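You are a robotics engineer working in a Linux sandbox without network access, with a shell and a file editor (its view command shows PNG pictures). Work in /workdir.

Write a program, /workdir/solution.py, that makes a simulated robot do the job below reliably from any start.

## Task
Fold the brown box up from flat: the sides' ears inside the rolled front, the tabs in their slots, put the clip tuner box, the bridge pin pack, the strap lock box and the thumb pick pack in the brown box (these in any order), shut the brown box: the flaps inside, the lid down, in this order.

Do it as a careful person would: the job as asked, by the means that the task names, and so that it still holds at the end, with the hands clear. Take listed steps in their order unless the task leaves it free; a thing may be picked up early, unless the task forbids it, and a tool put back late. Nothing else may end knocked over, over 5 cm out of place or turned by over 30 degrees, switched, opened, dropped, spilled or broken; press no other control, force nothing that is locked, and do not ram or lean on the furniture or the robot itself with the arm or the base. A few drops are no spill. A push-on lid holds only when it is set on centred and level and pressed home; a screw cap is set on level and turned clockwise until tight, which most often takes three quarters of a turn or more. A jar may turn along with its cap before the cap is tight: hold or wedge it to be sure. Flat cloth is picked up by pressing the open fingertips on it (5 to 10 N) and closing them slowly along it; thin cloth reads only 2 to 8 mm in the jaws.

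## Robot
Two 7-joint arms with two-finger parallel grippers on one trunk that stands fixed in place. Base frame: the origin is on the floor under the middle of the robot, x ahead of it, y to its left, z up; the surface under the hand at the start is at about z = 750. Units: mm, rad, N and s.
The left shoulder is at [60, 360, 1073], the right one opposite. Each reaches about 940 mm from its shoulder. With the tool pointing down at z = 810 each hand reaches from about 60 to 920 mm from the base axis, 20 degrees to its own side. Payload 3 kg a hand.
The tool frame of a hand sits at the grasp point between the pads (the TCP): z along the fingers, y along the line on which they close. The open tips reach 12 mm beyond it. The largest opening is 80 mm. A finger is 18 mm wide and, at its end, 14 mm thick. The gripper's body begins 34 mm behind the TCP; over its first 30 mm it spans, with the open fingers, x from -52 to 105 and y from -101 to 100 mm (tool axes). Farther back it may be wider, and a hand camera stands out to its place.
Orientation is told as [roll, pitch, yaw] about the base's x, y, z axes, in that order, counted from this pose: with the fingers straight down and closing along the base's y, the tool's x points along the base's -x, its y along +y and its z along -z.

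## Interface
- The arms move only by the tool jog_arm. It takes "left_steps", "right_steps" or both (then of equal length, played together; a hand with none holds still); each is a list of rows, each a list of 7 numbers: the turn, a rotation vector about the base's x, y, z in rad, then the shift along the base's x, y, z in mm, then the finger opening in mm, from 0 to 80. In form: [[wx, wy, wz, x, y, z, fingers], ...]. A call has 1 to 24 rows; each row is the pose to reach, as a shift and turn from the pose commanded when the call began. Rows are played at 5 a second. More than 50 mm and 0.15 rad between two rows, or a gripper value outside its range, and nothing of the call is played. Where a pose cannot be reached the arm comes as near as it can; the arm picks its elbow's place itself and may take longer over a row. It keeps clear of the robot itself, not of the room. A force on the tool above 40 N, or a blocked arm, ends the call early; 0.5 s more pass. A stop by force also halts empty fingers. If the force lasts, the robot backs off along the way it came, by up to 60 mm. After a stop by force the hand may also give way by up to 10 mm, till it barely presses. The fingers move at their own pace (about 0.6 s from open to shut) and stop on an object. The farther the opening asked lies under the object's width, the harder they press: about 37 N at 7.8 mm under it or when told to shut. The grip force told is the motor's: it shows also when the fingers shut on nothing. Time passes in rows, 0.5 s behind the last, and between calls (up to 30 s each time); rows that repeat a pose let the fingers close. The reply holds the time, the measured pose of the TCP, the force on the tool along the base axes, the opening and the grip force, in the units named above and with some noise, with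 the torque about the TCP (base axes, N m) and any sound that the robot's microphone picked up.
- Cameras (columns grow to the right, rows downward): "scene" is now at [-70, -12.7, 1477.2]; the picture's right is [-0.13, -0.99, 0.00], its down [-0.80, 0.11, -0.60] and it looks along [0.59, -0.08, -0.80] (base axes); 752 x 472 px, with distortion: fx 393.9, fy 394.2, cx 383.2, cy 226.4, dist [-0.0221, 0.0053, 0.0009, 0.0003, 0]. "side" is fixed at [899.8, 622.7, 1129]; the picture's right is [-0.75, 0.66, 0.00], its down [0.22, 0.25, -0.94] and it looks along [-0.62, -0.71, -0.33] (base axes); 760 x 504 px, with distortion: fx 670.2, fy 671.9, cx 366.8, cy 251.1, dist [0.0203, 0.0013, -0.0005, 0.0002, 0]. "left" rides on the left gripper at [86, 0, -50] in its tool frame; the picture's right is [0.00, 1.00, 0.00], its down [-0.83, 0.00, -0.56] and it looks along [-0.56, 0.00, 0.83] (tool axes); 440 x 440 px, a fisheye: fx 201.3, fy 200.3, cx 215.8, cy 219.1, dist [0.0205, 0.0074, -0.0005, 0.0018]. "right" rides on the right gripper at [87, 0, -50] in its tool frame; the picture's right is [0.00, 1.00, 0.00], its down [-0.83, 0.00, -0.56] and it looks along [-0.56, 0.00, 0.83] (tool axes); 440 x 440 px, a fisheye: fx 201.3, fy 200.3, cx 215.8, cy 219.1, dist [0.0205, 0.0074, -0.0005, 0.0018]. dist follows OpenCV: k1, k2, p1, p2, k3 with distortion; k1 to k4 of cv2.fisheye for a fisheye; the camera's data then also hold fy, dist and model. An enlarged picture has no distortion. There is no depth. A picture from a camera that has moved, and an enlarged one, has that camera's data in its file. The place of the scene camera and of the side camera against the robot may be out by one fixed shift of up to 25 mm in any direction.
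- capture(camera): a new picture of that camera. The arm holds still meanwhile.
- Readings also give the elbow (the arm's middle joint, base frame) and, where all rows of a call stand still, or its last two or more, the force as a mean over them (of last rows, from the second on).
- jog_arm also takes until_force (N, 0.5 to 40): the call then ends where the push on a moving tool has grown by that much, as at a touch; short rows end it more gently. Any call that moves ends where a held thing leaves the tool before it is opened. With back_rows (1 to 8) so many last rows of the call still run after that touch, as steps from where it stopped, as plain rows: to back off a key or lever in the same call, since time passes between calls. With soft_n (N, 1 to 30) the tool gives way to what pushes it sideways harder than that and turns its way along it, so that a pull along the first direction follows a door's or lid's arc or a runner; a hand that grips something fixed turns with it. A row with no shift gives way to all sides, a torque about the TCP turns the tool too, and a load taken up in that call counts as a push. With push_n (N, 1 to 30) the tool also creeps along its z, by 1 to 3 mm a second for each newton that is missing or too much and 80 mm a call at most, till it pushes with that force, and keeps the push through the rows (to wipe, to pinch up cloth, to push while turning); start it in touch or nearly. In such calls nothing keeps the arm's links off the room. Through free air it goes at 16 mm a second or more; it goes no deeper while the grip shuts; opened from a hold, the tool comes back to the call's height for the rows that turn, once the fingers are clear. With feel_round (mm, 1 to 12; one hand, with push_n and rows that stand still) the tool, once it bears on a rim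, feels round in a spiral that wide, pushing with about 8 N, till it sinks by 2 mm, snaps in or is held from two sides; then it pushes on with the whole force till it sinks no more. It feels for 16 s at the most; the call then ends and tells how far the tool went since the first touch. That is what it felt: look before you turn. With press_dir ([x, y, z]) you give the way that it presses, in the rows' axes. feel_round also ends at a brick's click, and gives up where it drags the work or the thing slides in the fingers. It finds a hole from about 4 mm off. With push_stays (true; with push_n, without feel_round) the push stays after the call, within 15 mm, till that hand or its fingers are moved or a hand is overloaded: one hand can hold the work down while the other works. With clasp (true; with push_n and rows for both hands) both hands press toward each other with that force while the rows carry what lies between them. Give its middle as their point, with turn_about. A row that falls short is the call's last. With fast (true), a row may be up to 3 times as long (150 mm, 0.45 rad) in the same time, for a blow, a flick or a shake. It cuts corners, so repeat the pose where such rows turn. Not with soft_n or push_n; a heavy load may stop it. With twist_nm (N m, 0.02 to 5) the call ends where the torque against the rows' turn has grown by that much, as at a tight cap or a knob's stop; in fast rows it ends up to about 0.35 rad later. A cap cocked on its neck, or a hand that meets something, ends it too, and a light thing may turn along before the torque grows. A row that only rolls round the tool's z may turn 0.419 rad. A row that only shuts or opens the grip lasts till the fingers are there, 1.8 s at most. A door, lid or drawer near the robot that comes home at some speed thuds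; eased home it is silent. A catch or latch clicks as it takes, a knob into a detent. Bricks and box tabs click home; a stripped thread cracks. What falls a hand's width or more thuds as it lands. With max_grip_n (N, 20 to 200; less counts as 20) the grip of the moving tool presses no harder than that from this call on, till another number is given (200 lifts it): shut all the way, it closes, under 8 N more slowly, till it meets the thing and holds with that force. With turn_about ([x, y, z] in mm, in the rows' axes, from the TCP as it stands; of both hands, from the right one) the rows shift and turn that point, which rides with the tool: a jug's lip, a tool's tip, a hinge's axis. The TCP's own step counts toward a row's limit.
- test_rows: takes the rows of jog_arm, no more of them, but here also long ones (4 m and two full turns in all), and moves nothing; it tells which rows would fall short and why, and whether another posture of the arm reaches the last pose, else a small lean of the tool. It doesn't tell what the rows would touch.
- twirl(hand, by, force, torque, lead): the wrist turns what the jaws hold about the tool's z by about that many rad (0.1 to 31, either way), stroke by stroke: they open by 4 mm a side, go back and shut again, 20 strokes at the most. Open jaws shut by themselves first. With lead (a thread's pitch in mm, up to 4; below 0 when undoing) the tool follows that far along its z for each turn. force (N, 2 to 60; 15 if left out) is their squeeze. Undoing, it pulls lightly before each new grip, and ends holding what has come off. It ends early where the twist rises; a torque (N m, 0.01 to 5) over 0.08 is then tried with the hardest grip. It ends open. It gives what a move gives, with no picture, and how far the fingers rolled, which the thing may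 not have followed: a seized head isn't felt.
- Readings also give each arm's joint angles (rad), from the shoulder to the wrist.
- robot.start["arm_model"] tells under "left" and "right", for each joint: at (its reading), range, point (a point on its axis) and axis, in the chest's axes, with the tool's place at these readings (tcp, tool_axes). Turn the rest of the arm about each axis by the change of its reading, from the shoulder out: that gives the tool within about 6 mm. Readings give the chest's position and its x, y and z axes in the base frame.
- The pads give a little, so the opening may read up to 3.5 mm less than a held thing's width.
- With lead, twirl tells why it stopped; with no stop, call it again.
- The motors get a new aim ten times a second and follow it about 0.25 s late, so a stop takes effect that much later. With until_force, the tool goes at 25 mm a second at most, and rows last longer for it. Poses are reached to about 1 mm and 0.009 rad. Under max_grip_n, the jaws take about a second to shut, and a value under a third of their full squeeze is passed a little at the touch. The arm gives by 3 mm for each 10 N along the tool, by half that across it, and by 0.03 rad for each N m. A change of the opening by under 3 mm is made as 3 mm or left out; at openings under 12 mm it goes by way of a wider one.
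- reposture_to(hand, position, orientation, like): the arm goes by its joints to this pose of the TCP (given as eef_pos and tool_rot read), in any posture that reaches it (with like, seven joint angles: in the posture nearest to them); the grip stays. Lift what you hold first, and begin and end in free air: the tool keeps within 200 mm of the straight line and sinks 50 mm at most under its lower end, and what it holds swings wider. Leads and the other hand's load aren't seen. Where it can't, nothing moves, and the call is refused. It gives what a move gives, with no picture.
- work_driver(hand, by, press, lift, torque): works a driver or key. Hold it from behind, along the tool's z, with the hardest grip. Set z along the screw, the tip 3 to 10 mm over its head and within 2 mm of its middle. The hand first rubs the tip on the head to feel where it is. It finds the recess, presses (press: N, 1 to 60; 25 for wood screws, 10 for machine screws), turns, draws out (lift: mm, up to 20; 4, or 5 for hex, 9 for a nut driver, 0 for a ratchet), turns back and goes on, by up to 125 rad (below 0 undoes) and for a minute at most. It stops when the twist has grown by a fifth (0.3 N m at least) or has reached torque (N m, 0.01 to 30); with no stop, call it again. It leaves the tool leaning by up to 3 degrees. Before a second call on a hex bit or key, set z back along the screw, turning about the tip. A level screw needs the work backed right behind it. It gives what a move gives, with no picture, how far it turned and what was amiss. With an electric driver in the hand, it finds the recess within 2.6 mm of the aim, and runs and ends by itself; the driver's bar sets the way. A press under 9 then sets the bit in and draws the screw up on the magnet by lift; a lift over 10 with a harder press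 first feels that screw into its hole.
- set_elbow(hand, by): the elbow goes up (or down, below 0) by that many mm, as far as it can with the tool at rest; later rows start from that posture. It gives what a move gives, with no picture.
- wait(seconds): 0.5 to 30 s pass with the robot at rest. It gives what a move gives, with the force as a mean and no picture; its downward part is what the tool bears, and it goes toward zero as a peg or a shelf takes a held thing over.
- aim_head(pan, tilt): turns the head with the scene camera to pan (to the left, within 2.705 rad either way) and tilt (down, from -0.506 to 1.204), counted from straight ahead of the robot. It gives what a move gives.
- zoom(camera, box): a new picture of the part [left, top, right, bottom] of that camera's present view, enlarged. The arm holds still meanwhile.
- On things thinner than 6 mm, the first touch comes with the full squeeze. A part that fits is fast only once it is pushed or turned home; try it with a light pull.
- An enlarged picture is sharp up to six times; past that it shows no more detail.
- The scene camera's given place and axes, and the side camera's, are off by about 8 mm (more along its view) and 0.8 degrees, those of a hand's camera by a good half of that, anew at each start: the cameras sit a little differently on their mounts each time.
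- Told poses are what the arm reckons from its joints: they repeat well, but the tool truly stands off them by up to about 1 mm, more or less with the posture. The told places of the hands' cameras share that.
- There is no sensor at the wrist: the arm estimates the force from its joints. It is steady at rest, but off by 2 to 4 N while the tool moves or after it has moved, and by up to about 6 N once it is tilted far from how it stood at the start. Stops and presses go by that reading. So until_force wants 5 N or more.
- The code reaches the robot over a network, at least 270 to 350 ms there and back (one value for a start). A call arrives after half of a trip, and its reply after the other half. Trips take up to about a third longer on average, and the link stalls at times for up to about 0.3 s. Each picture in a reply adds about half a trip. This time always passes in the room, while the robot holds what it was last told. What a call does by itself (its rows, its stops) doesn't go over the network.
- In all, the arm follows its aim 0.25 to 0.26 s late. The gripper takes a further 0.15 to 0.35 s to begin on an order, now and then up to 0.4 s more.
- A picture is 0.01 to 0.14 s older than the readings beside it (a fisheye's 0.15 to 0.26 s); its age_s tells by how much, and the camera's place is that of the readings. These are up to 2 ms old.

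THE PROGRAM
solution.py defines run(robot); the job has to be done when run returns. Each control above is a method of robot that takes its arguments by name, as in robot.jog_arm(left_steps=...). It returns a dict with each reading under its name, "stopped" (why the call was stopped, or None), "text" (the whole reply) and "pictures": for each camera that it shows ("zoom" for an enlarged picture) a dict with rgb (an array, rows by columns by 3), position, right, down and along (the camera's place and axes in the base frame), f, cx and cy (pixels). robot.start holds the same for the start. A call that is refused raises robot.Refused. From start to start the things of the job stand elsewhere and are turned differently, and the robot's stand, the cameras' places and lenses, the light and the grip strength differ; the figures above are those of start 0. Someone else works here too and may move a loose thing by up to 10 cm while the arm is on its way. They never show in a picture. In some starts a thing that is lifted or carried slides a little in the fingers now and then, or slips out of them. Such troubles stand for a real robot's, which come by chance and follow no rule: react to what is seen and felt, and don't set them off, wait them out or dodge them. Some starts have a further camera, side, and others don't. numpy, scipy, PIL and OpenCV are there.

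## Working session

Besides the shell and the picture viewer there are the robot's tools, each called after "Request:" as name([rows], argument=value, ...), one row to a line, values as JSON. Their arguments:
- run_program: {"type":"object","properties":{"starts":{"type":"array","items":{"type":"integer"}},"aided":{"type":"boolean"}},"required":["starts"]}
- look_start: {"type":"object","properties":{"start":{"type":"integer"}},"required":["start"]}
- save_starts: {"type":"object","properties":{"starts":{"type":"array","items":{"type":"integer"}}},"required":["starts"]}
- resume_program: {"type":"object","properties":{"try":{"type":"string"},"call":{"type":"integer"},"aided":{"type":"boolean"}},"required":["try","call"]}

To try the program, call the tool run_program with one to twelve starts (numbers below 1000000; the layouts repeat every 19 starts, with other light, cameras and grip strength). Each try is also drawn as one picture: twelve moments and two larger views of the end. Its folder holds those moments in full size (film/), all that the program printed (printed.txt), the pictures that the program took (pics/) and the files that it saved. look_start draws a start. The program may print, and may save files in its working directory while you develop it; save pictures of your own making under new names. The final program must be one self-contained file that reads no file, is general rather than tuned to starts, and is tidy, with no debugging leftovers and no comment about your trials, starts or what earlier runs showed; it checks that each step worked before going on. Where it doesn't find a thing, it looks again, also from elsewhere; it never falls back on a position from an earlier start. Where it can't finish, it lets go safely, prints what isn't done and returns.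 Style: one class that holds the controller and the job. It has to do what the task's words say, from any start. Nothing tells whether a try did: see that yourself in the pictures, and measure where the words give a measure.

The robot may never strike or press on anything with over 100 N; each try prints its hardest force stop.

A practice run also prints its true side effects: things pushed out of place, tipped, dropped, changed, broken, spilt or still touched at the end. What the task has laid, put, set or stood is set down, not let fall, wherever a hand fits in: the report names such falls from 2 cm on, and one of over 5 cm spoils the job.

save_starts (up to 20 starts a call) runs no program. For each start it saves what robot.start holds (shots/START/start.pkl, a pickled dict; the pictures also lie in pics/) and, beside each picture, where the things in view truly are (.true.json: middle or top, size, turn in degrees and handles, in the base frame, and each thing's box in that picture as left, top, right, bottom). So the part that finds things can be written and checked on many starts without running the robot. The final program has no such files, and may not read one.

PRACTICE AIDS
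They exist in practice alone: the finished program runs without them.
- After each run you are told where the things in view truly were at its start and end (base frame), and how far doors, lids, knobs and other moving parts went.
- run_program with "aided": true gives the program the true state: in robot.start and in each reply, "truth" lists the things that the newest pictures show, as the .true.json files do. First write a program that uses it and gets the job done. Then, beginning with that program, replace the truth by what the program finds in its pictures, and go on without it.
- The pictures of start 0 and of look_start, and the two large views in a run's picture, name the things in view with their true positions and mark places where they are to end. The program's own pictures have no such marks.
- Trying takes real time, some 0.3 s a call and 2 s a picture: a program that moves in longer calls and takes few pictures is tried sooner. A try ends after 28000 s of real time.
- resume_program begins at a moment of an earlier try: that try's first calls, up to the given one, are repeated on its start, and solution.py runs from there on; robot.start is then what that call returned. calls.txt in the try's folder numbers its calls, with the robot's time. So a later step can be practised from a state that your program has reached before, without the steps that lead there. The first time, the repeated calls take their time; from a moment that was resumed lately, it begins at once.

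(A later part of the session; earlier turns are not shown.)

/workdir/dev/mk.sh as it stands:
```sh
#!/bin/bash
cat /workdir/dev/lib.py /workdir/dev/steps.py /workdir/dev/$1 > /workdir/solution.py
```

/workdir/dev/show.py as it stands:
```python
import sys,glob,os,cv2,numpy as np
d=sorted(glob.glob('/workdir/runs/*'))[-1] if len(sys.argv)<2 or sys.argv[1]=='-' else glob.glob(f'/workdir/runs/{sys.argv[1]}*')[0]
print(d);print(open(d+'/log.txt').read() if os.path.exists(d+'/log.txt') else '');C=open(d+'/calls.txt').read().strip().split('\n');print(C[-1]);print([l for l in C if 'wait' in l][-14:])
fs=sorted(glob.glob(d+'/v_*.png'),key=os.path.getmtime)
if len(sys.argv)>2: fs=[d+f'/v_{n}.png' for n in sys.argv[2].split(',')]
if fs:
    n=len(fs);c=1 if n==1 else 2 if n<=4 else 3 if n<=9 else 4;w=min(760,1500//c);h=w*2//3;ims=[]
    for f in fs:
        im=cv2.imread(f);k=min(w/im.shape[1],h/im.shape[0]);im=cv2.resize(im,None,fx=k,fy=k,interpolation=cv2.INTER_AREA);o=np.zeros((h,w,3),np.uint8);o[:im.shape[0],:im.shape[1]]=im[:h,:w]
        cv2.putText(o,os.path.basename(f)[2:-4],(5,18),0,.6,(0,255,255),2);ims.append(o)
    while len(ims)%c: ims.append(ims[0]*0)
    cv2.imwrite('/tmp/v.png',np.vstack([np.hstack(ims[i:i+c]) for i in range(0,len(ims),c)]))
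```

Request:
resume_program(try="081_start8", call=163, aided=true)

```text
start 8: the program ran to its end; ended at 411 s after 33 calls; force stops 0; side effects: none; picture: runs/083_start8/film.png
truly, at the start (base frame, mm): brown box middle [485.0, -165.0, 751.0], turned 6.0 degrees; clip tuner box middle [469.0, -442.0, 759.0], turned -82.0 degrees; brown box inside top [485.0, -163.0, 753.0], turned 6.0 degrees; bridge pin pack middle [438.0, 317.0, 758.0], turned 7.0 degrees; strap lock box middle [546.0, -430.0, 759.0], turned -75.0 degrees; thumb pick pack middle [619.0, 248.0, 758.0], turned -78.0 degrees; brown box lid flap middle [448.0, 168.0, 751.0], turned to 0.0 degrees (shut 90.0, open 0.0); brown box right lid wing middle [543.0, 74.0, 751.0], turned to 0.0 degrees (shut 90.0, open 0.0); brown box lid middle [460.0, 62.0, 751.0], turned to 0.0 degrees (shut 90.0, open 0.0); cross screwdriver middle [695.0, 170.0, 765.0], turned -97.0 degrees; brown box left lid wing middle [376.0, 56.0, 751.0], turned to 0.0 degrees (shut 90.0, open 0.0); brown box right back ear middle [566.0, -39.0, 751.0], turned to 0.0 degrees (shut 90.0, open 0.0); brown box back wall middle [472.0, -49.0, 751.0], turned to -0.0 degrees (shut 90.0, open 0.0); brown box inner wall middle [504.0, -337.0, 751.0], turned to 0.0 degrees (shut 90.0, open 0.0); brown box wall top middle [501.0, -309.0, 751.0], turned to -0.0 degrees (shut 90.0, open 0.0); brown box left front ear middle [405.0, -292.0, 751.0], turned to -0.0 degrees (shut 90.0, open 0.0)
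truly, at the end (base frame, mm): brown box middle [471.0, -74.0, 751.0], turned 4.0 degrees; clip tuner box middle [469.0, -442.0, 759.0], turned -82.0 degrees; brown box inside top [471.0, -73.0, 753.0], turned 4.0 degrees; bridge pin pack middle [438.0, 317.0, 758.0], turned 7.0 degrees; strap lock box middle [546.0, -430.0, 759.0], turned -75.0 degrees; thumb pick pack middle [619.0, 248.0, 758.0], turned -78.0 degrees; brown box wall top middle [478.0, -163.0, 802.0], turned to 88.9 degrees (shut 90.0, open 0.0); brown box lid flap middle [446.0, 260.0, 752.0], turned to 0.3 degrees (shut 90.0, open 0.0); brown box front wall middle [478.0, -166.0, 777.0], turned to 89.4 degrees (shut 90.0, open 0.0); brown box right front ear middle [518.0, -159.0, 777.0], turned to 89.6 degrees (shut 90.0, open 0.0); brown box inner wall middle [477.0, -159.0, 777.0], turned to 90.3 degrees (shut 90.0, open 0.0); brown box left front ear middle [438.0, -165.0, 777.0], turned to 89.6 degrees (shut 90.0, open 0.0); brown box right lid wing middle [519.0, 162.0, 772.0], turned to 87.1 degrees (shut 90.0, open 0.0); brown box lid middle [454.0, 153.0, 752.0], turned to -2.0 degrees (shut 90.0, open 0.0); brown box left lid wing middle [388.0, 152.0, 772.0], turned to 85.4 degrees (shut 90.0, open 0.0); brown box right side middle [540.0, -69.0, 777.0], turned to 89.1 degrees (shut 90.0, open 0.0)
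truly, parts that move: brown box lid flap turns from 90 (shut) to 0 (open) degrees: 0 at the start, 0 to 0.3 on the way, 0.3 at the end; brown box right lid wing turns from 90 (shut) to 0 (open) degrees: 0 at the start, 0 to 87.3 on the way, 87.1 at the end; brown box lid turns from 90 (shut) to 0 (open) degrees: 0 at the start, -2 to 0 on the way, -2 at the end; brown box left lid wing turns from 90 (shut) to 0 (open) degrees: 0 at the start, 0 to 85.6 on the way, 85.4 at the end; brown box right back ear turns from 90 (shut) to 0 (open) degrees: 0 at the start, -24.6 to 0 on the way, -24.6 at the end; brown box back wall turns from 90 (shut) to 0 (open) degrees: -0 at the start, -0 to 1.9 on the way, 1.6 at the end; brown box inner wall turns from 90 (shut) to 0 (open) degrees: 0 at the start, 0 to 103.8 on the way, 90.3 at the end; brown box wall top turns from 90 (shut) to 0 (open) degrees: -0 at the start, -0 to 97.4 on the way, 88.9 at the end
```

```bash
cd /workdir/fin; python3 show.py - | sed 's/ q\[[^]]*\]//g' | cut -c1-150; sed -n 163,185p ../runs/083_start8/calls.txt | tr '\n' ';'
```

```text
== 083_start8
resumed ir/runs/081_start8/state.pkl ['fold the front 18']
383.8
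     l[ 69 135 118] w29.5 F[-2 -1  0] r[  0 -71  25] w25.9 F[ 3 -1  4]
385.8
     l[ 69 118 118] w29.5 F[-2 -1  0] r[  0 -71  26] w9.0 F[ 1 -1  7]
  ! 389.8 latch:1214 heard: click, click
389.8
     l[ 70 118 118] w29.5 F[-2 -2  0] r[  0 -71  24] w15.1 F[ 3  0 -1]
  shot 1 l fr=89 to=86 in=93 ba=2 fs=89 fw=87 ffe=90 fbe=-25 ns=89 nfe=90 [-0. 17.  1.] 0.0
392.2
     l[ 69 118 118] w29.5 F[-3 -2  0] r[  0 -71  24] w9.0 F[ 3  0 -1]
  shot 2 l fr=90 to=87 in=94 ba=2 fs=89 fw=87 ffe=90 fbe=-25 ns=89 nfe=90 [-0. 18.  2.] 0.0
396.6
     l[ 70 118 118] w29.5 F[-2 -2  0] r[  0 -71  24] w15.1 F[ 2  0 -1]
  shot 3 l fr=89 to=89 in=90 ba=2 fs=89 fw=87 ffe=90 fbe=-25 ns=89 nfe=90 [-0. 18.  1.] 0.0
399.3
     l[ 70 118 118] w29.5 F[-2 -1  0] r[ -1 -71  74] w24.1 F[ 0  2 -1]
  shot 4 l fr=89 to=89 in=90 ba=2 fs=89 fw=87 ffe=90 fbe=-25 ns=89 nfe=90 [-0. 18.  1.] 0.0
 406.8 at(107,-74,4.5) moved(1,17,0.9) err(0.8,-0.3,0.6) fr=90/89 to=90/89 in=90/90 fs=90/89 ffe=90/90 ns=90 nfe=90/90 q0.80 F3,7  #195 roll the front
  shot 5 end fr=89 to=89 in=90 li=-2 fl=0 fs=89 fw=87 ffe=90 nw=85 nfe=90 [-1.  0.  1.] -1.0
END 410.4 4
163 351.3 s wait;164 351.7 s capture;165 353.3 s capture;166 355.2 s reposture_to;167 356.5 s reposture_to;168 357.6 s reposture_to;169 358.8 s reposture_to;170 361.1 s jog_arm;171 362.3 s jog_arm;172 364.0 s jog_arm;173 369.6 s jog_arm;174 371.1 s jog_arm;175 373.4 s jog_arm;176 375.2 s jog_arm;177 378.5 s jog_arm;178 381.1 s jog_arm;179 383.8 s jog_arm;180 385.8 s jog_arm;181 389.8 s jog_arm;182 390.2 s zoom;183 392.2 s jog_arm;184 392.6 s zoom;185 396.6 s jog_arm;
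```

```bash
cd /workdir/fin; ls; cp -r /workdir/fin /workdir/fin_081; wc -l *.py; cat mk.sh
```

```text
P.py
dev.py
geo.py
job.py
kb.py
kc.py
kd.py
ke.py
kf.py
kg.py
kh.py
kmap.py
krec.py
ksim.py
mk.sh
old
pose.py
probe.py
pshow.py
see.py
show.py
sub.py
t3.py
t5.py
t6.py
t7.py
x1.py
x2.py
x3.py
  1426 P.py
   162 dev.py
   103 geo.py
   778 job.py
    42 kb.py
    28 kc.py
    26 kd.py
    21 ke.py
     9 kf.py
    21 kg.py
     9 kh.py
    29 kmap.py
    33 krec.py
   124 ksim.py
   234 pose.py
    24 probe.py
    11 pshow.py
   311 see.py
    30 show.py
     2 sub.py
    23 t3.py
     9 t5.py
    31 t6.py
    18 t7.py
    21 x1.py
    11 x2.py
    11 x3.py
  3547 total
#!/bin/bash
# mk.sh            -> final program;  mk.sh dev ["python lines"] -> with the logging subclass
cd /workdir/fin; cat geo.py see.py pose.py job.py > P.py
if [ "$1" = dev ]; then (cat P.py dev.py; echo "$2") > ../solution.py; else cp P.py ../solution.py; fi
python3 -c "import ast;ast.parse(open('/workdir/solution.py').read())"; wc -l ../solution.py
```

```bash
cd /workdir/fin; cat job.py
```

```text
# ---------------------------------------------------------------- the robot and its job

class BoxPacker:
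    """Moves both arms, keeps track of the box and the goods, and does the job step by step."""

    def __init__(self, robot):
        self.robot, self.reading = robot, robot.start
        self.aims = {hand: (*self.measured(hand), self.width(hand)) for hand in HANDS}
        self.errors = {hand: np.zeros(6) for hand in HANDS}
        self.box = self.edge = self.work = None
        self.card, self.goods, self.views, self.bumps = {}, {}, [], []
        self.posture, self.clicks = dict(POSTURE), 0

    # ------------------------------------------------------------ moving

    def measured(self, hand):
        turn = Rotation.from_euler('xyz', self.reading[hand + '_tool_rot']).as_matrix()
        return vec(*self.reading[hand + '_eef_pos']), turn @ DOWN

    def width(self, hand):
        return self.reading[hand + '_width']

    def height(self, hand):
        """Of the fingertips over the bench, with the fingers pointing down."""
        return self.reading[hand + '_eef_pos'][2] - BENCH_Z - 12

    def sync(self, hands):
        for hand in hands:
            self.aims[hand] = *self.measured(hand), self.aims[hand][2]

    def play(self, rows, **options):
        """Plays a list of poses of the base frame for each hand, up to a touch if one is asked for."""
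        count = max(map(len, rows.values()))
        while count:
            steps = {}
            for hand, poses in rows.items():
                poses = rows[hand] = poses + poses[-1:] * (count - len(poses))
                place, axes, _ = self.aims[hand]
                steps[hand + '_steps'] = [vec(*rotvec(a @ axes.T), *(p - place), w).tolist() for p, a, w in poses[:24]]
            self.reading = self.robot.jog_arm(**steps, **options)
            self.clicks += (self.reading.get('heard') or '').count('click')
            stop, short = self.reading['stopped'] or '', 'out of reach' in self.reading['text']
            played = min(count, int(stop.split('row ')[1].split()[0]) if 'row ' in stop else 24)
            self.aims.update({hand: poses[played - 1] for hand, poses in rows.items()})
            if stop or short:
                miss = max(np.linalg.norm(self.aims[hand][0] - self.measured(hand)[0]) for hand in rows)
                self.sync(rows)
                if 'until_force' in options and not short and 'left the tool' not in stop:
                    return
                if stop and 'left the tool' not in stop or short and miss > 12:
                    raise RuntimeError(stop or 'out of reach')
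            rows = {hand: poses[played:] or poses[-1:] for hand, poses in rows.items()}
            count -= played

    def rows(self, hand, poses, step, turn):
        """Even rows from a hand's aim through poses of the base frame."""
        rows = [self.aims[hand]]
        for place, axes, opening in poses:
            start, first, _ = rows[-1]
            twist = rotvec(axes @ first.T)
            count = int(np.ceil(max(np.linalg.norm(place - start) / step, np.linalg.norm(twist) / turn, 1e-9)))
            rows += [(start + (place - start) * k, rot(twist * k) @ first, opening)
                     for k in np.arange(1, count + 1) / count]
        return rows[1:]

    def move(self, paths, step=40, frame=None, **options):
        """Moves the hands through poses of the box frame, by at most step mm a row."""
        self.play({hand: self.rows(hand, [in_base(frame or self.box, pose) for pose in poses], step, .14)
                   for hand, poses in paths.items()}, **options)

    def travel(self, paths, frame=None):
        """Moves the hands quickly through free air, turning each wrist the way that it can go."""
        rows = {hand: [] for hand in paths}
        for hand, poses in paths.items():
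            start, (yaw, lean) = self.aims[hand][0], yaw_and_lean(hand, self.aims[hand][1])
            for pose in poses:
                place, axes, opening = in_base(frame or self.box, pose)
                last_yaw, last_lean = yaw_and_lean(hand, axes)
                turn = np.radians(abs(last_yaw - yaw)) + np.linalg.norm(last_lean - lean)
                count = int(np.ceil(max(np.linalg.norm(place - start) / 80, turn / .38, 1e-9)))
                rows[hand] += [(start + (place - start) * k,
                                rot(lean + (last_lean - lean) * k) @ tool(yaw + (last_yaw - yaw) * k), opening)
                               for k in np.arange(1, count + 1) / count]
                if len(poses) > 1:
                    rows[hand].append(rows[hand][-1])
                start, yaw, lean = place, last_yaw, last_lean
        self.play(rows, fast=True)
        self.sync(paths)
        self.ease_elbows()

    def ease_elbows(self):
        """Lifts the right elbow if it has sunk behind the trunk, and swings the left one out if that arm is cramped."""
        x, _, z = self.reading['right_elbow']
        if x < -120 and z < 1080:
            self.reading = self.robot.set_elbow(hand=RIGHT, by=1190 - z)
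        joints = self.reading['left_joint angles']
        if abs(joints[1]) < .35 and joints[3] > 2.75:
            self.reading = self.robot.set_elbow(hand=LEFT, by=-55)

    def aim(self, hand):
        return in_frame(self.box, self.aims[hand])

    def abreast(self):
        """The far and the near hand when both work side by side, so that the arms do not cross."""
        return HANDS if self.edge['yaw'] > -25 else HANDS[::-1]

    def enter(self, poses):
        """Takes both hands from home to poses over the box, the left one last."""
        self.travel({hand: [waypoint(hand, self.box, poses[hand])] + [poses[hand]] * (hand == RIGHT) for hand in HANDS})
        self.travel({LEFT: [poses[LEFT]]})

    def go_home(self):
        """Takes both hands up and to their ends of the box, the left one first, and resets the elbows."""
        frame = {**self.box, 'yaw': self.edge['yaw']}
        poses = {hand: in_frame(frame, self.aims[hand]) for hand in HANDS}
        above = {hand: shifted(pose, z=max(0, 100 - pose[0][2])) for hand, pose in poses.items()}
        above[LEFT] = roomy(LEFT, frame, above[LEFT])
        away = [hand for hand in HANDS if np.linalg.norm(poses[hand][0] - home(hand, frame)[0]) > 25]
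        with suppress(RuntimeError):
            if away:
                ways = {hand: [waypoint(hand, frame, above[hand])] for hand in away}
                self.travel({hand: [above[hand]] + ways[hand] * (hand == LEFT) for hand in away}, frame)
                self.travel({hand: ways[hand] * (hand == RIGHT) + [home(hand, frame)] for hand in away}, frame)
        for hand in HANDS:
            place, axes, _ = in_base(frame, home(hand, frame))
            drift = np.abs(vec(*self.reading[hand + '_joint angles']) - self.posture[hand])
            if self.height(hand) < 60:
                raise RuntimeError(f'the {hand} hand does not come free')
            if drift[1] > .15 or drift[2] > .7 or np.linalg.norm(self.aims[hand][0] - place) > 30:
                self.reading = self.robot.reposture_to(
                    hand=hand, position=place.tolist(), like=self.posture[hand],
                    orientation=Rotation.from_matrix(axes @ DOWN).as_euler('xyz').tolist())
                self.sync([hand])

    def swing_elbow(self, out):
        self.posture[RIGHT] = ELBOW_OUT if out else POSTURE[RIGHT]
        self.go_home()

    def let_go(self):
        """Sets down what is held, opens the fingers and draws both hands back along them."""
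        with suppress(self.robot.Refused):
            self.ease_elbows()
        self.sync(HANDS)
        for hand in [hand for hand in HANDS if self.reading[hand + '_grasp_force'] > 5 and self.width(hand) > 1.5]:
            with suppress(RuntimeError):
                if self.width(hand) > 20:
                    self.move({hand: [shifted(self.aim(hand), z=min(0, 6 - self.height(hand)))]}, 5, until_force=6)
            with suppress(RuntimeError):
                self.move({hand: [opened(self.aim(hand), min(80, max(24, self.width(hand) + 12)))] * 3})
        for hand in HANDS[::-1]:
            with suppress(RuntimeError):
                free = shifted(self.aim(hand), -20 * (self.height(hand) < -2))
                self.move({hand: [free, shifted(free, *(-45 * free[1][:, 2]))]}, 15)

    # ------------------------------------------------------------ looking

    def view(self, hand):
        picture = self.robot.capture(camera=hand)['pictures'][hand]
        return corrected(make_view(hand, picture, self.card.get(hand)), self.errors[hand])

    def survey(self):
        """Finds the blank, the bench's edge and the goods, and calibrates the hand cameras."""
        for head in (None, (0, .9), (.45, .85), (-.45, .85)):
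            if head:
                self.robot.aim_head(pan=head[0], tilt=head[1])
            scene = make_view('scene', self.robot.capture(camera='scene')['pictures']['scene'])
            box = search_box([scene], {'x': 500, 'y': -50, 'yaw': 0}, 350, 66)
            frame = frame_at(box, 0, 70, -np.clip(box['yaw'], -30, 30))
            self.travel({hand: [roomy(hand, frame, (vec(20, y, 290), tool(), 80))]
                         for hand, y in ((LEFT, 210), (RIGHT, -210))}, frame)
            views = [self.view(hand) for hand in HANDS]
            self.box, _, agreement = fit_box(views, search_box(views, box, 120, 30), ['x', 'y', 'yaw'], HANDS)
            rise, self.edge = find_edge(views, self.box)
            if agreement < .6 or rise < 30:
                continue
            self.go_home()
            views += [self.view(hand) for hand in HANDS]
            self.box, errors, agreement = fit_box(views, self.box, ['x', 'y', 'yaw'], HANDS, (20, 12, 8, 5, 3, 3))
            if agreement > .75:
                break
        else:
            raise RuntimeError('the flat box was not found')
        self.errors, self.card = errors, {view['camera']: view['colour'] for view in views}
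        self.views = [corrected(view, errors[view['camera']]) for view in views]
        self.edge = find_edge(self.views[:2], self.box)[1]
        self.work = work_place(self.box, self.edge)
        for name in GOODS:
            self.spot(name, self.views)

    def look(self, expected):
        """Measures the box's place and the angles of the panels that a step should have folded."""
        self.views = [self.view(hand) for hand in HANDS]
        if self.clicks:
            self.box.update(ROLLED)
            expected = {name: angle for name, angle in expected.items() if name not in ROLLED}
        for reach in (0, 130, 300):
            box = {**self.box, **expected}
            if reach:
                box = search_box(self.views, box, reach, 30)
            box = fit_box(self.views, box, ['x', 'y', 'yaw'], reaches=(20, 12, 8, 5))[0]
            box = likeliest(self.views, box, [{name: k * angle for name, angle in expected.items()} for k in arc(1, 0, .1)])
            for name, angle in expected.items():
                angles = sorted(arc(angle, min(0, self.box.get(name, 0)), 6), key=lambda a: abs(a - box[name]))
                box = likeliest(self.views, box, [{name: a} for a in angles])
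            box, _, agreement = fit_box(self.views, box, ['x', 'y', 'yaw', *expected], reaches=(8, 5, 3, 3))
            if agreement > .6:
                self.box = box
                return
        raise RuntimeError('the box was not found')

    def spot(self, name, views, around=None, reach=300):
        """Notes where one of the goods lies, if a view shows it near a point or below its camera."""
        found = [find_good(view, name, view['position'] if around is None else around, reach) for view in views]
        score, good = max(found, key=lambda pair: pair[0])
        if score > .6:
            self.goods[name] = good
        return score > .6

    def find(self, name):
        """Looks for one of the goods from one place after another."""
        self.go_home()
        if self.spot(name, [self.view(hand) for hand in HANDS]):
            return
        for hand, y in ((RIGHT, -40), (LEFT, 240), (RIGHT, -330), (LEFT, 520)):
            self.travel({hand: [roomy(hand, self.box, (vec(70, y, 230), tool(), 80))]})
            found = self.spot(name, [self.view(hand)])
            self.go_home()
            if found:
                return
        raise RuntimeError(f'the {name} was not found')

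    # ------------------------------------------------------------ doing and checking

    def achieve(self, what, done, step, expected=None, attempts=3):
        """Repeats a step until the cameras show that it is done."""
        for _ in range(attempts):
            if done():
                return
            try:
                step()
                self.go_home()
                self.look(expected or {})
            except (RuntimeError, self.robot.Refused) as trouble:
                print(f'Trouble while trying to {what}: {trouble}')
                self.let_go()
                self.go_home()
                self.look(expected or {})
        if not done():
            raise RuntimeError(f'could not {what}')

    def crease(self, step, expected, share=.6):
        """Repeats a step until its panels stay folded by a share of the expected angles."""
        def cleared_step():
            if not self.clicks:
                self.clear_way()
            step()

        self.achieve('fold the ' + ' and '.join(expected),
                     lambda: all(self.box.get(name, 0) > share * angle for name, angle in expected.items()),
                     cleared_step, expected)

    def run(self):
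        jobs = [('folding the box up', self.fold_up), ('packing the goods', self.pack), ('shutting the box', self.shut)]
        try:
            while jobs:
                jobs[0][1]()
                jobs.pop(0)
        except (RuntimeError, self.robot.Refused) as trouble:
            print(f'Not done: {", ".join(name for name, _ in jobs)} ({trouble}).')
            if self.box:
                with suppress(RuntimeError, self.robot.Refused):
                    self.let_go()
                    self.go_home()

    def fold_up(self):
        """Creases each panel far enough to stay, rolls the front over the ears and latches it."""
        self.survey()
        self.achieve("bring the blank to the bench's edge", self.overhangs, self.push_to_edge, attempts=6)
        self.crease(self.hook_near_side, {'near side': 44})
        self.achieve('push the blank back', lambda: place_in(self.box, self.work)[0] < 10, self.push_back)
        self.crease(partial(self.tilt, 1, SIDE_X, 30, 80, 14, 50, 60), {'far side': 16}, .45)
        self.crease(partial(self.fold, 1, 'side', 55, 0, 95), {'far side': 50})
        self.crease(partial(self.tilt, 1, WING_X, 240, 60, 5, 60, 72), {'far wing': 18}, .45)
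        self.crease(partial(self.tilt, -1, WING_X, 225, 60, 5, 58, 62), {'near wing': 18}, .45)
        self.crease(partial(self.fold_pair, 'wing', 240, 20), {'near wing': 88, 'far wing': 88}, .8)
< truncated lines 288-518 >
...70, 27), facing(BACK, 24), 0), partial(tips, 0, -122, FRONT, 20, 40)
        self.grip(LEFT, wing, 30, {RIGHT: [pin(60)]})
        self.move({RIGHT: pressing(pin)}, 25)
        self.move({LEFT: [lifted(angle) for angle in [3, *arc(8, 49, 6)] + [49] * 12 + [*arc(43, 17, 6)]]}, 48)
        self.move({RIGHT: [pin(z) for z in (3, 30, 70)], LEFT: [lifted(angle) for angle in (17, 17, 12, 7, 2, 0)]})
        self.release(LEFT, 30)

    def roll_front(self):
        """Folds the front up over the ears, rolls it inward and presses its tabs into their slots."""
        def outer(angle, bite=4):
            return against((0, FRONT_Y, HALF), FRONT, angle, 105.3, np.interp(angle, (50, 90), (25, 20)), 0, bite=bite)

        def upper(angle, bite=3):
            return against((0, -88.5, 51.3), FRONT, angle, 52, np.interp(angle, (110, 170), (20, 10)), 0,
                           np.interp(angle, (140, 190), (13, 8)), bite)

        def astride(y, z, lean):
            return at((0, y, z), tool(0, lean, FRONT), (0, -22, 12), 44)

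        side, first = (vec(69.5, 45, 37), facing(BACK, 20), 0), self.box['front']
        if self.box.get('top', 0) < 25:
            self.grip(LEFT, side, 44, {RIGHT: [shifted(outer(first, -14), z=30)]})
            self.move({RIGHT: [outer(first, bite) for bite in (-14, -3, 1)] + [outer(angle) for angle in arc(first + 5, 92, 9)]
                       + [upper(angle) for angle in [*arc(110, 200)] + [200] * 6]}, 28)
            self.move({RIGHT: [upper(angle, 0) for angle in (170, 140, 115)] + [outer(85, 0), outer(70, 0), outer(60, -10),
                                                                                 shifted(outer(60, -10), y=-25, z=20)]})
            self.travel({RIGHT: [astride(-195, 95, 20)]})
        else:
            self.grip(LEFT, side, 44, {RIGHT: [astride(-195, 95, 20)]})
        self.move({RIGHT: [astride(*pose) for pose in ((-195, 50, 25), (-150, 55, 25), (-115, 48, 25), (-102, 41, 25),
                                                       (-94, 35, 23), (-93.5, 31, 14), (-93.5, 28, 7))]}, 22)
        free = opened(side, 30)
        self.move({LEFT: [free, free, shifted(free, z=45), shifted(free, y=90, z=80)]})
        self.latch()

    def latch(self):
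        """Squeezes the rolled front flat and presses on it until the tabs click."""
        def fingers(z, opening):
            return vec(0, -71.5, z + 12), tool(), opening

        self.move({RIGHT: [fingers(29, 44), fingers(29, 27), fingers(29, 27), fingers(12, 27)]}, 8)
        self.box.update(frame_at(self.box, 0, 16.8))
        for cycle in range(3):
            for _ in range(5):
                self.move({RIGHT: [fingers(12, 0)] * 3})
                if self.width(RIGHT) < 10.5:
                    break
                self.move({RIGHT: [fingers(12, min(80, self.width(RIGHT) + 6))] * 2})
            self.move({RIGHT: [fingers(z, 0) for z in (6, 6, 9)] + [fingers(z, 15) for z in (9, 9, 3, 0, 0, 12)]}, 3)
            if cycle and self.clicks > 1:
                break
        self.release(RIGHT, 24)

    def fold_flap(self):
        """Squares the box up and pitches it until the left hand can take the flat flap, then overfolds the flap."""
        def pitched(pose, angle):
            return shifted(hinged(pose, -93, angle, 0), z=.6 * angle)

        ready, shares = pitched(flap_grip(50, 42), 30), np.arange(1, 9) / 8
        self.grip(RIGHT, FRONT_GRIP, 34, {})
        self.box.update(frame_at(self.work, np.clip(440 - self.work['x'], 0, 40), place_in(self.work, self.box)[1] - 35))
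        self.travel({LEFT: [(vec(0, 330, 330), tool(0, 30, BACK), 50), ready]})
        self.move({RIGHT: [pitched(FRONT_GRIP, angle) for angle in arc(7, 30, 7)]}, 15)
        self.move({LEFT: [pitched(flap_grip(50), 30)]}, 25)
        self.move({LEFT: [pitched(flap_grip(), 30)] * 2})
        self.move({RIGHT: [pitched(FRONT_GRIP, 30 - 30 * k) for k in shares],
                   LEFT: [pitched(on_flap(flap_grip(), 70 * k, 8 * k), 30 - 30 * k) for k in shares]}, 48)
        free = opened(FRONT_GRIP, 30)
        self.move({RIGHT: [free, free, shifted(free, z=70), shifted(free, y=-80, z=100)]})
        self.move({LEFT: [on_flap(flap_grip(), angle, 8) for angle in [*arc(70, 120, 7)] + [120] * 10 + [*arc(120, 62, 7)]]
                   + [on_flap(flap_grip(20, back), 62, 8) for back in (0, 0, 60)]})

    # ------------------------------------------------------------ the goods

    def packed(self, name):
        if name not in self.goods:
            return False
        x, y, _ = to_frame(self.box, good_corners(name, self.goods[name])).T
        return abs(x).max() < 63 and -78 < y.min() and y.max() < 85

    def hand_for(self, good):
        return RIGHT if place_in(self.box, good)[1] < 80 else LEFT

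    def obstacles(self, name):
        """Points of the raised panels and of the goods other than one."""
        borders = box_borders(self.box)[0]
        return np.vstack([borders[borders[:, 2] > BENCH_Z + 8],
                          *[good_outline(other, good) for other, good in self.goods.items() if other != name]])

    def awkwardness(self, name, grip):
        """0 for a grip that suits the packing, 1 for one that only serves to shift the thing, more without finger room."""
        return (2 * meets(self.obstacles(name), grip, 24, grip['across'] + 50)
                + bool(grip['lean'] or grip['across'] != GOODS[name][2]))

    def grip_for(self, name, lean=0):
        """The best grip on one of the goods, leaning at least as asked."""
        good = self.goods[name]
        hand = self.hand_for(good)
        lean = max(lean, needed_lean(hand, good), key=abs)
        yaw = outward_yaw(hand, good) if lean else 45 if hand == RIGHT else -45
        return min(grips_on(name, good, yaw, lean), key=partial(self.awkwardness, name))

    def pick(self, name, grip):
        """Looks at one of the goods from close by and takes it up; gives the hand and the grip as it was taken."""
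        hand = self.hand_for(self.goods.pop(name))
        aside = in_base(self.box, roomy(RIGHT, self.box, shifted(home(RIGHT, self.box), y=-90)))
        self.travel({RIGHT: [in_frame(grip, aside)], hand: [over_good(grip, 61, 80)]}, grip)
        if not self.spot(name, [self.view(hand)], (grip['x'], grip['y']), 130):
            raise RuntimeError(f'the {name} does not lie where it was seen')
        seen = grips_on(name, self.goods[name], grip['yaw'], grip['lean'])[0]
        if np.hypot(*place_in(grip, seen)[:2]) > 25 or seen['across'] != grip['across']:
            raise RuntimeError(f'the {name} has moved')
        self.move({hand: [over_good(seen, 26, seen['across'] + 14)] * 2}, frame=seen)
        if not self.lower(hand, seen, 0, seen['across'] + 14, 4):
            raise RuntimeError('a finger came down on something')
        del self.goods[name]
        self.move({hand: [over_good(seen, 0, 0)] * 3}, frame=seen)
        if abs(self.width(hand) - seen['across'] + 1) > 5:
            raise RuntimeError(f'the {name} is not between the fingers')
        self.move({hand: [over_good(seen, 61, 0)]}, frame=seen)
        return hand, seen

    def lower(self, hand, grip, z, opening, slack):
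        """Goes down over a grip frame until a touch; tells whether the hand came within slack of height z."""
        for _ in range(2):
            self.move({hand: [over_good(grip, z, opening)]}, 5, grip, until_force=8)
            above = self.height(hand) + 12 - over_good(grip, z, 0)[0][2]
            if above < min(slack, 9):
                break
        return above < slack

    def carry(self, name, grip, target, floor=0):
        """Sets one of the goods down at a frame, or back where it was if something is in the way."""
        hand, origin = self.pick(name, grip)
        for grip, z in (({**origin, **target}, floor), (origin, 0)):
            self.travel({hand: [over_good(grip, 61, 0)]}, grip)
            down = self.width(hand) > 20 and self.lower(hand, grip, z - 3, 0, 25 if z else 12)
            if self.width(hand) < 20:
                raise RuntimeError(f'the {name} slipped out')
            if down:
                break
            self.move({hand: [over_good(grip, 61, 0)]}, frame=grip)
        else:
            raise RuntimeError(f'the {name} cannot be set down')
        self.release(hand, grip['across'] + 6)
        self.goods[name] = frame_at(grip, 0, 0, 90 * (grip['across'] > grip['along']))
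        return hand

    def put_in(self, name):
        """Sets one of the goods into its place in the box, by way of a better spot if it lies awkwardly."""
        if name not in self.goods:
            self.find(name)
        grip = self.grip_for(name)
        if self.awkwardness(name, grip) % 2:
            self.set_aside(name, np.vstack([box_borders({**self.box, **frame})[0] for frame in with_room(self.box)]), 54)
            return
        hand = self.carry(name, grip, frame_at(self.box, *GOODS[name][3]), 2 * HALF)
        self.travel({hand: [(vec(60, 0, 150), tool(), 80)]})
        view = self.view(hand)
        for inside in [other for other in GOODS if self.packed(other)]:
            del self.goods[inside]
            self.spot(inside, [view], (self.box['x'], self.box['y']), 80)

    def blocking(self):
        """The goods that lie where the blank or the fingers have to go, those with finger room first."""
        for name in GOODS:
            self.spot(name, self.views)
        way = self.way()
        return sorted((name for name, good in self.goods.items() if meets(way, good, *vec(*GOODS[name][0][:2]) + 10)),
                      key=lambda name: self.awkwardness(name, self.grip_for(name)))

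    def clear_way(self):
        self.achieve('clear the way', lambda: not self.blocking(), lambda: self.set_aside(self.blocking()[0], self.way(), 16),
                     attempts=8)

    def set_aside(self, name, way, margin):
        """Carries one of the goods to a bare patch off a way, near by and within easy reach if it can."""
        good, obstacles = self.goods[name], self.obstacles(name)
        hand = self.hand_for(good)
        grips = {lean: self.grip_for(name, lean) for lean in range(-24, 29, 4)}
        spots = [frame_at(self.edge, x, y) for x in range(40, 400, 10) for y in range(-600, 750, 10)]
        spots = [spot for spot in spots if self.hand_for(spot) == hand and 240 < reach_to(hand, spot) < 835]
        for spot in sorted(spots, key=lambda spot: np.hypot(*place_in(good, spot)[:2]) + 15 * max(
                0, 330 - reach_to(hand, spot), reach_to(hand, spot) - 745) + 200 * (place_in(self.edge, spot)[0] > 275)):
            grip = grips[needed_lean(hand, spot)]
            along, across = grip['along'], grip['across']
            for spot['yaw'] in [outward_yaw(hand, spot)] if grip['lean'] else spot['yaw'] + vec(0, 90 if hand == RIGHT else -90):
                if meets(obstacles, spot, along + margin, across + 54) or meets(way, spot, along + 22, across + 22):
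                    continue
                patch = grid(spot, arc(-along / 2 - 4, along / 2 + 4, 4), arc(-across / 2 - 28, across / 2 + 28, 4))
                needed = (np.abs(to_frame(spot, patch)[..., 1]) < across / 2 + 5) | (to_frame(self.edge, patch)[..., 0] > 290)
                hidden = np.all(np.abs(to_frame(grip, patch)[..., :2]) < (along / 2 + 12, across / 2 + 12), -1)
                if np.all(hidden | ~needed) or self.free(patch[needed & ~hidden], 'cloth') > .96:
                    self.carry(name, grip, spot)
                    return
        raise RuntimeError('there is no free room on the bench')

    def free(self, points, *also):
        """The share of points of the bench at which the better view shows nothing but wood, board or the like."""
        return max(sum(sample(view[ground], project(view, points)) for ground in ('wood', 'card', *also)).clip(0, 1).mean()
                   for view in self.views)

    # ------------------------------------------------------------ the lid

    def lid_angle(self):
        return self.box.get('back', 0) + self.box.get('lid', 0)

    def raise_lid(self):
        """Pushes the back ears in, then swings the lid up by its flap, kept taut so that the back wall rises with it."""
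        def held(lid, opening=0, back=0):
            return on_flap(flap_grip(opening, back + 4), 72 - .34 * lid, lid, min(3, lid / 15))

        self.grip(RIGHT, shifted(SIDE_GRIP, y=55), 30, {LEFT: [tips(0, 118, BACK, 10, 30, 70)]})
        self.move({LEFT: [tips(0, y, BACK, 10, 30, z) for y, z in ((118, 25), (91, 25), (91, 25), (108, 70))]}, 15)
        self.travel({LEFT: [held(0, 30, 50)]})
        self.move({LEFT: [held(0, 30)], RIGHT: [shifted(SIDE_GRIP, y=55, z=-2)]}, 20)
        self.move({LEFT: [held(0)] * 2})
        self.move({LEFT: [held(lid) for lid in [*arc(6, 92, 9)] + [92] * 8 + [*arc(83, 38, 9)]]
                   + [held(38, 24, back) for back in (0, 0, 60)]})
        self.release(RIGHT, 30)

    def close_lid(self):
        """Swings the lid over with the left hand and presses it down while the right tucks the flap in."""
        def behind(angle, bite=2):
            return against(on_lid(angle, 0), BACK, angle, FLAP_Y - LID_Y, 25, 0, np.interp(angle, (60, 110), (18, 35)), bite)

        def in_front(y, z, lean):
            return at((0, y, z), facing(FRONT, lean), (-8.8, 0, 12), 0)

        first, free = min(self.lid_angle() - 4, 110), opened(SIDE_GRIP, 30)
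        self.grip(RIGHT, SIDE_GRIP, 30, {LEFT: [shifted(behind(first, -25), z=70)]})
        self.move({LEFT: [behind(first, -25)] + [behind(angle) for angle in arc(first, 120, 9)]})
        self.travel({LEFT: [opened(on_top(118, 30, 125), 0)]})
        self.move({LEFT: [on_top(118, 30, 125)] * 2})
        self.move({LEFT: [on_top(120, 33, 100), on_top(124, 33, 78), on_top(130, 33)]}, 20)
        self.move({RIGHT: [free, free, shifted(free, y=-22, z=38), shifted(free, y=-60, z=48),
                           in_front(-170, 72, 17)]}, 35)
        self.move({LEFT: [on_top(139, 32), on_top(148, 30), on_top(162, 25)]}, 10)
        self.move({RIGHT: [in_front(-120, 60, 20), in_front(-90, 58, 20), in_front(-79, 57, 20)]}, 12)
        self.move({LEFT: [on_top(166, 24), on_top(171, 24)]}, 5)
        self.move({RIGHT: [in_front(-100, 62, 20), in_front(-140, 110, 20)]}, 25)
        self.push_lid_home()

    def push_lid_home(self):
        self.move({LEFT: [on_top(175, 14), on_top(180, 6), on_top(181.5, 4), on_top(181.5, 4)]}, 4)
        self.move({LEFT: [shifted(on_top(180, 4), z=z) for z in (5, 80)]}, 25)

    def press_lid(self):
        self.travel({LEFT: [shifted(on_top(170, 14), z=70)]})
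        self.push_lid_home()

    def lid_is_down(self):
        """Looks across the box, where a lid that gapes stands out against the bench."""
        self.travel({LEFT: [(vec(-110, 40, 170), tool(), 80)]})
        self.look(SHUT)
        self.go_home()
        return self.lid_angle() > 175


def run(robot):
    BoxPacker(robot).run()
```

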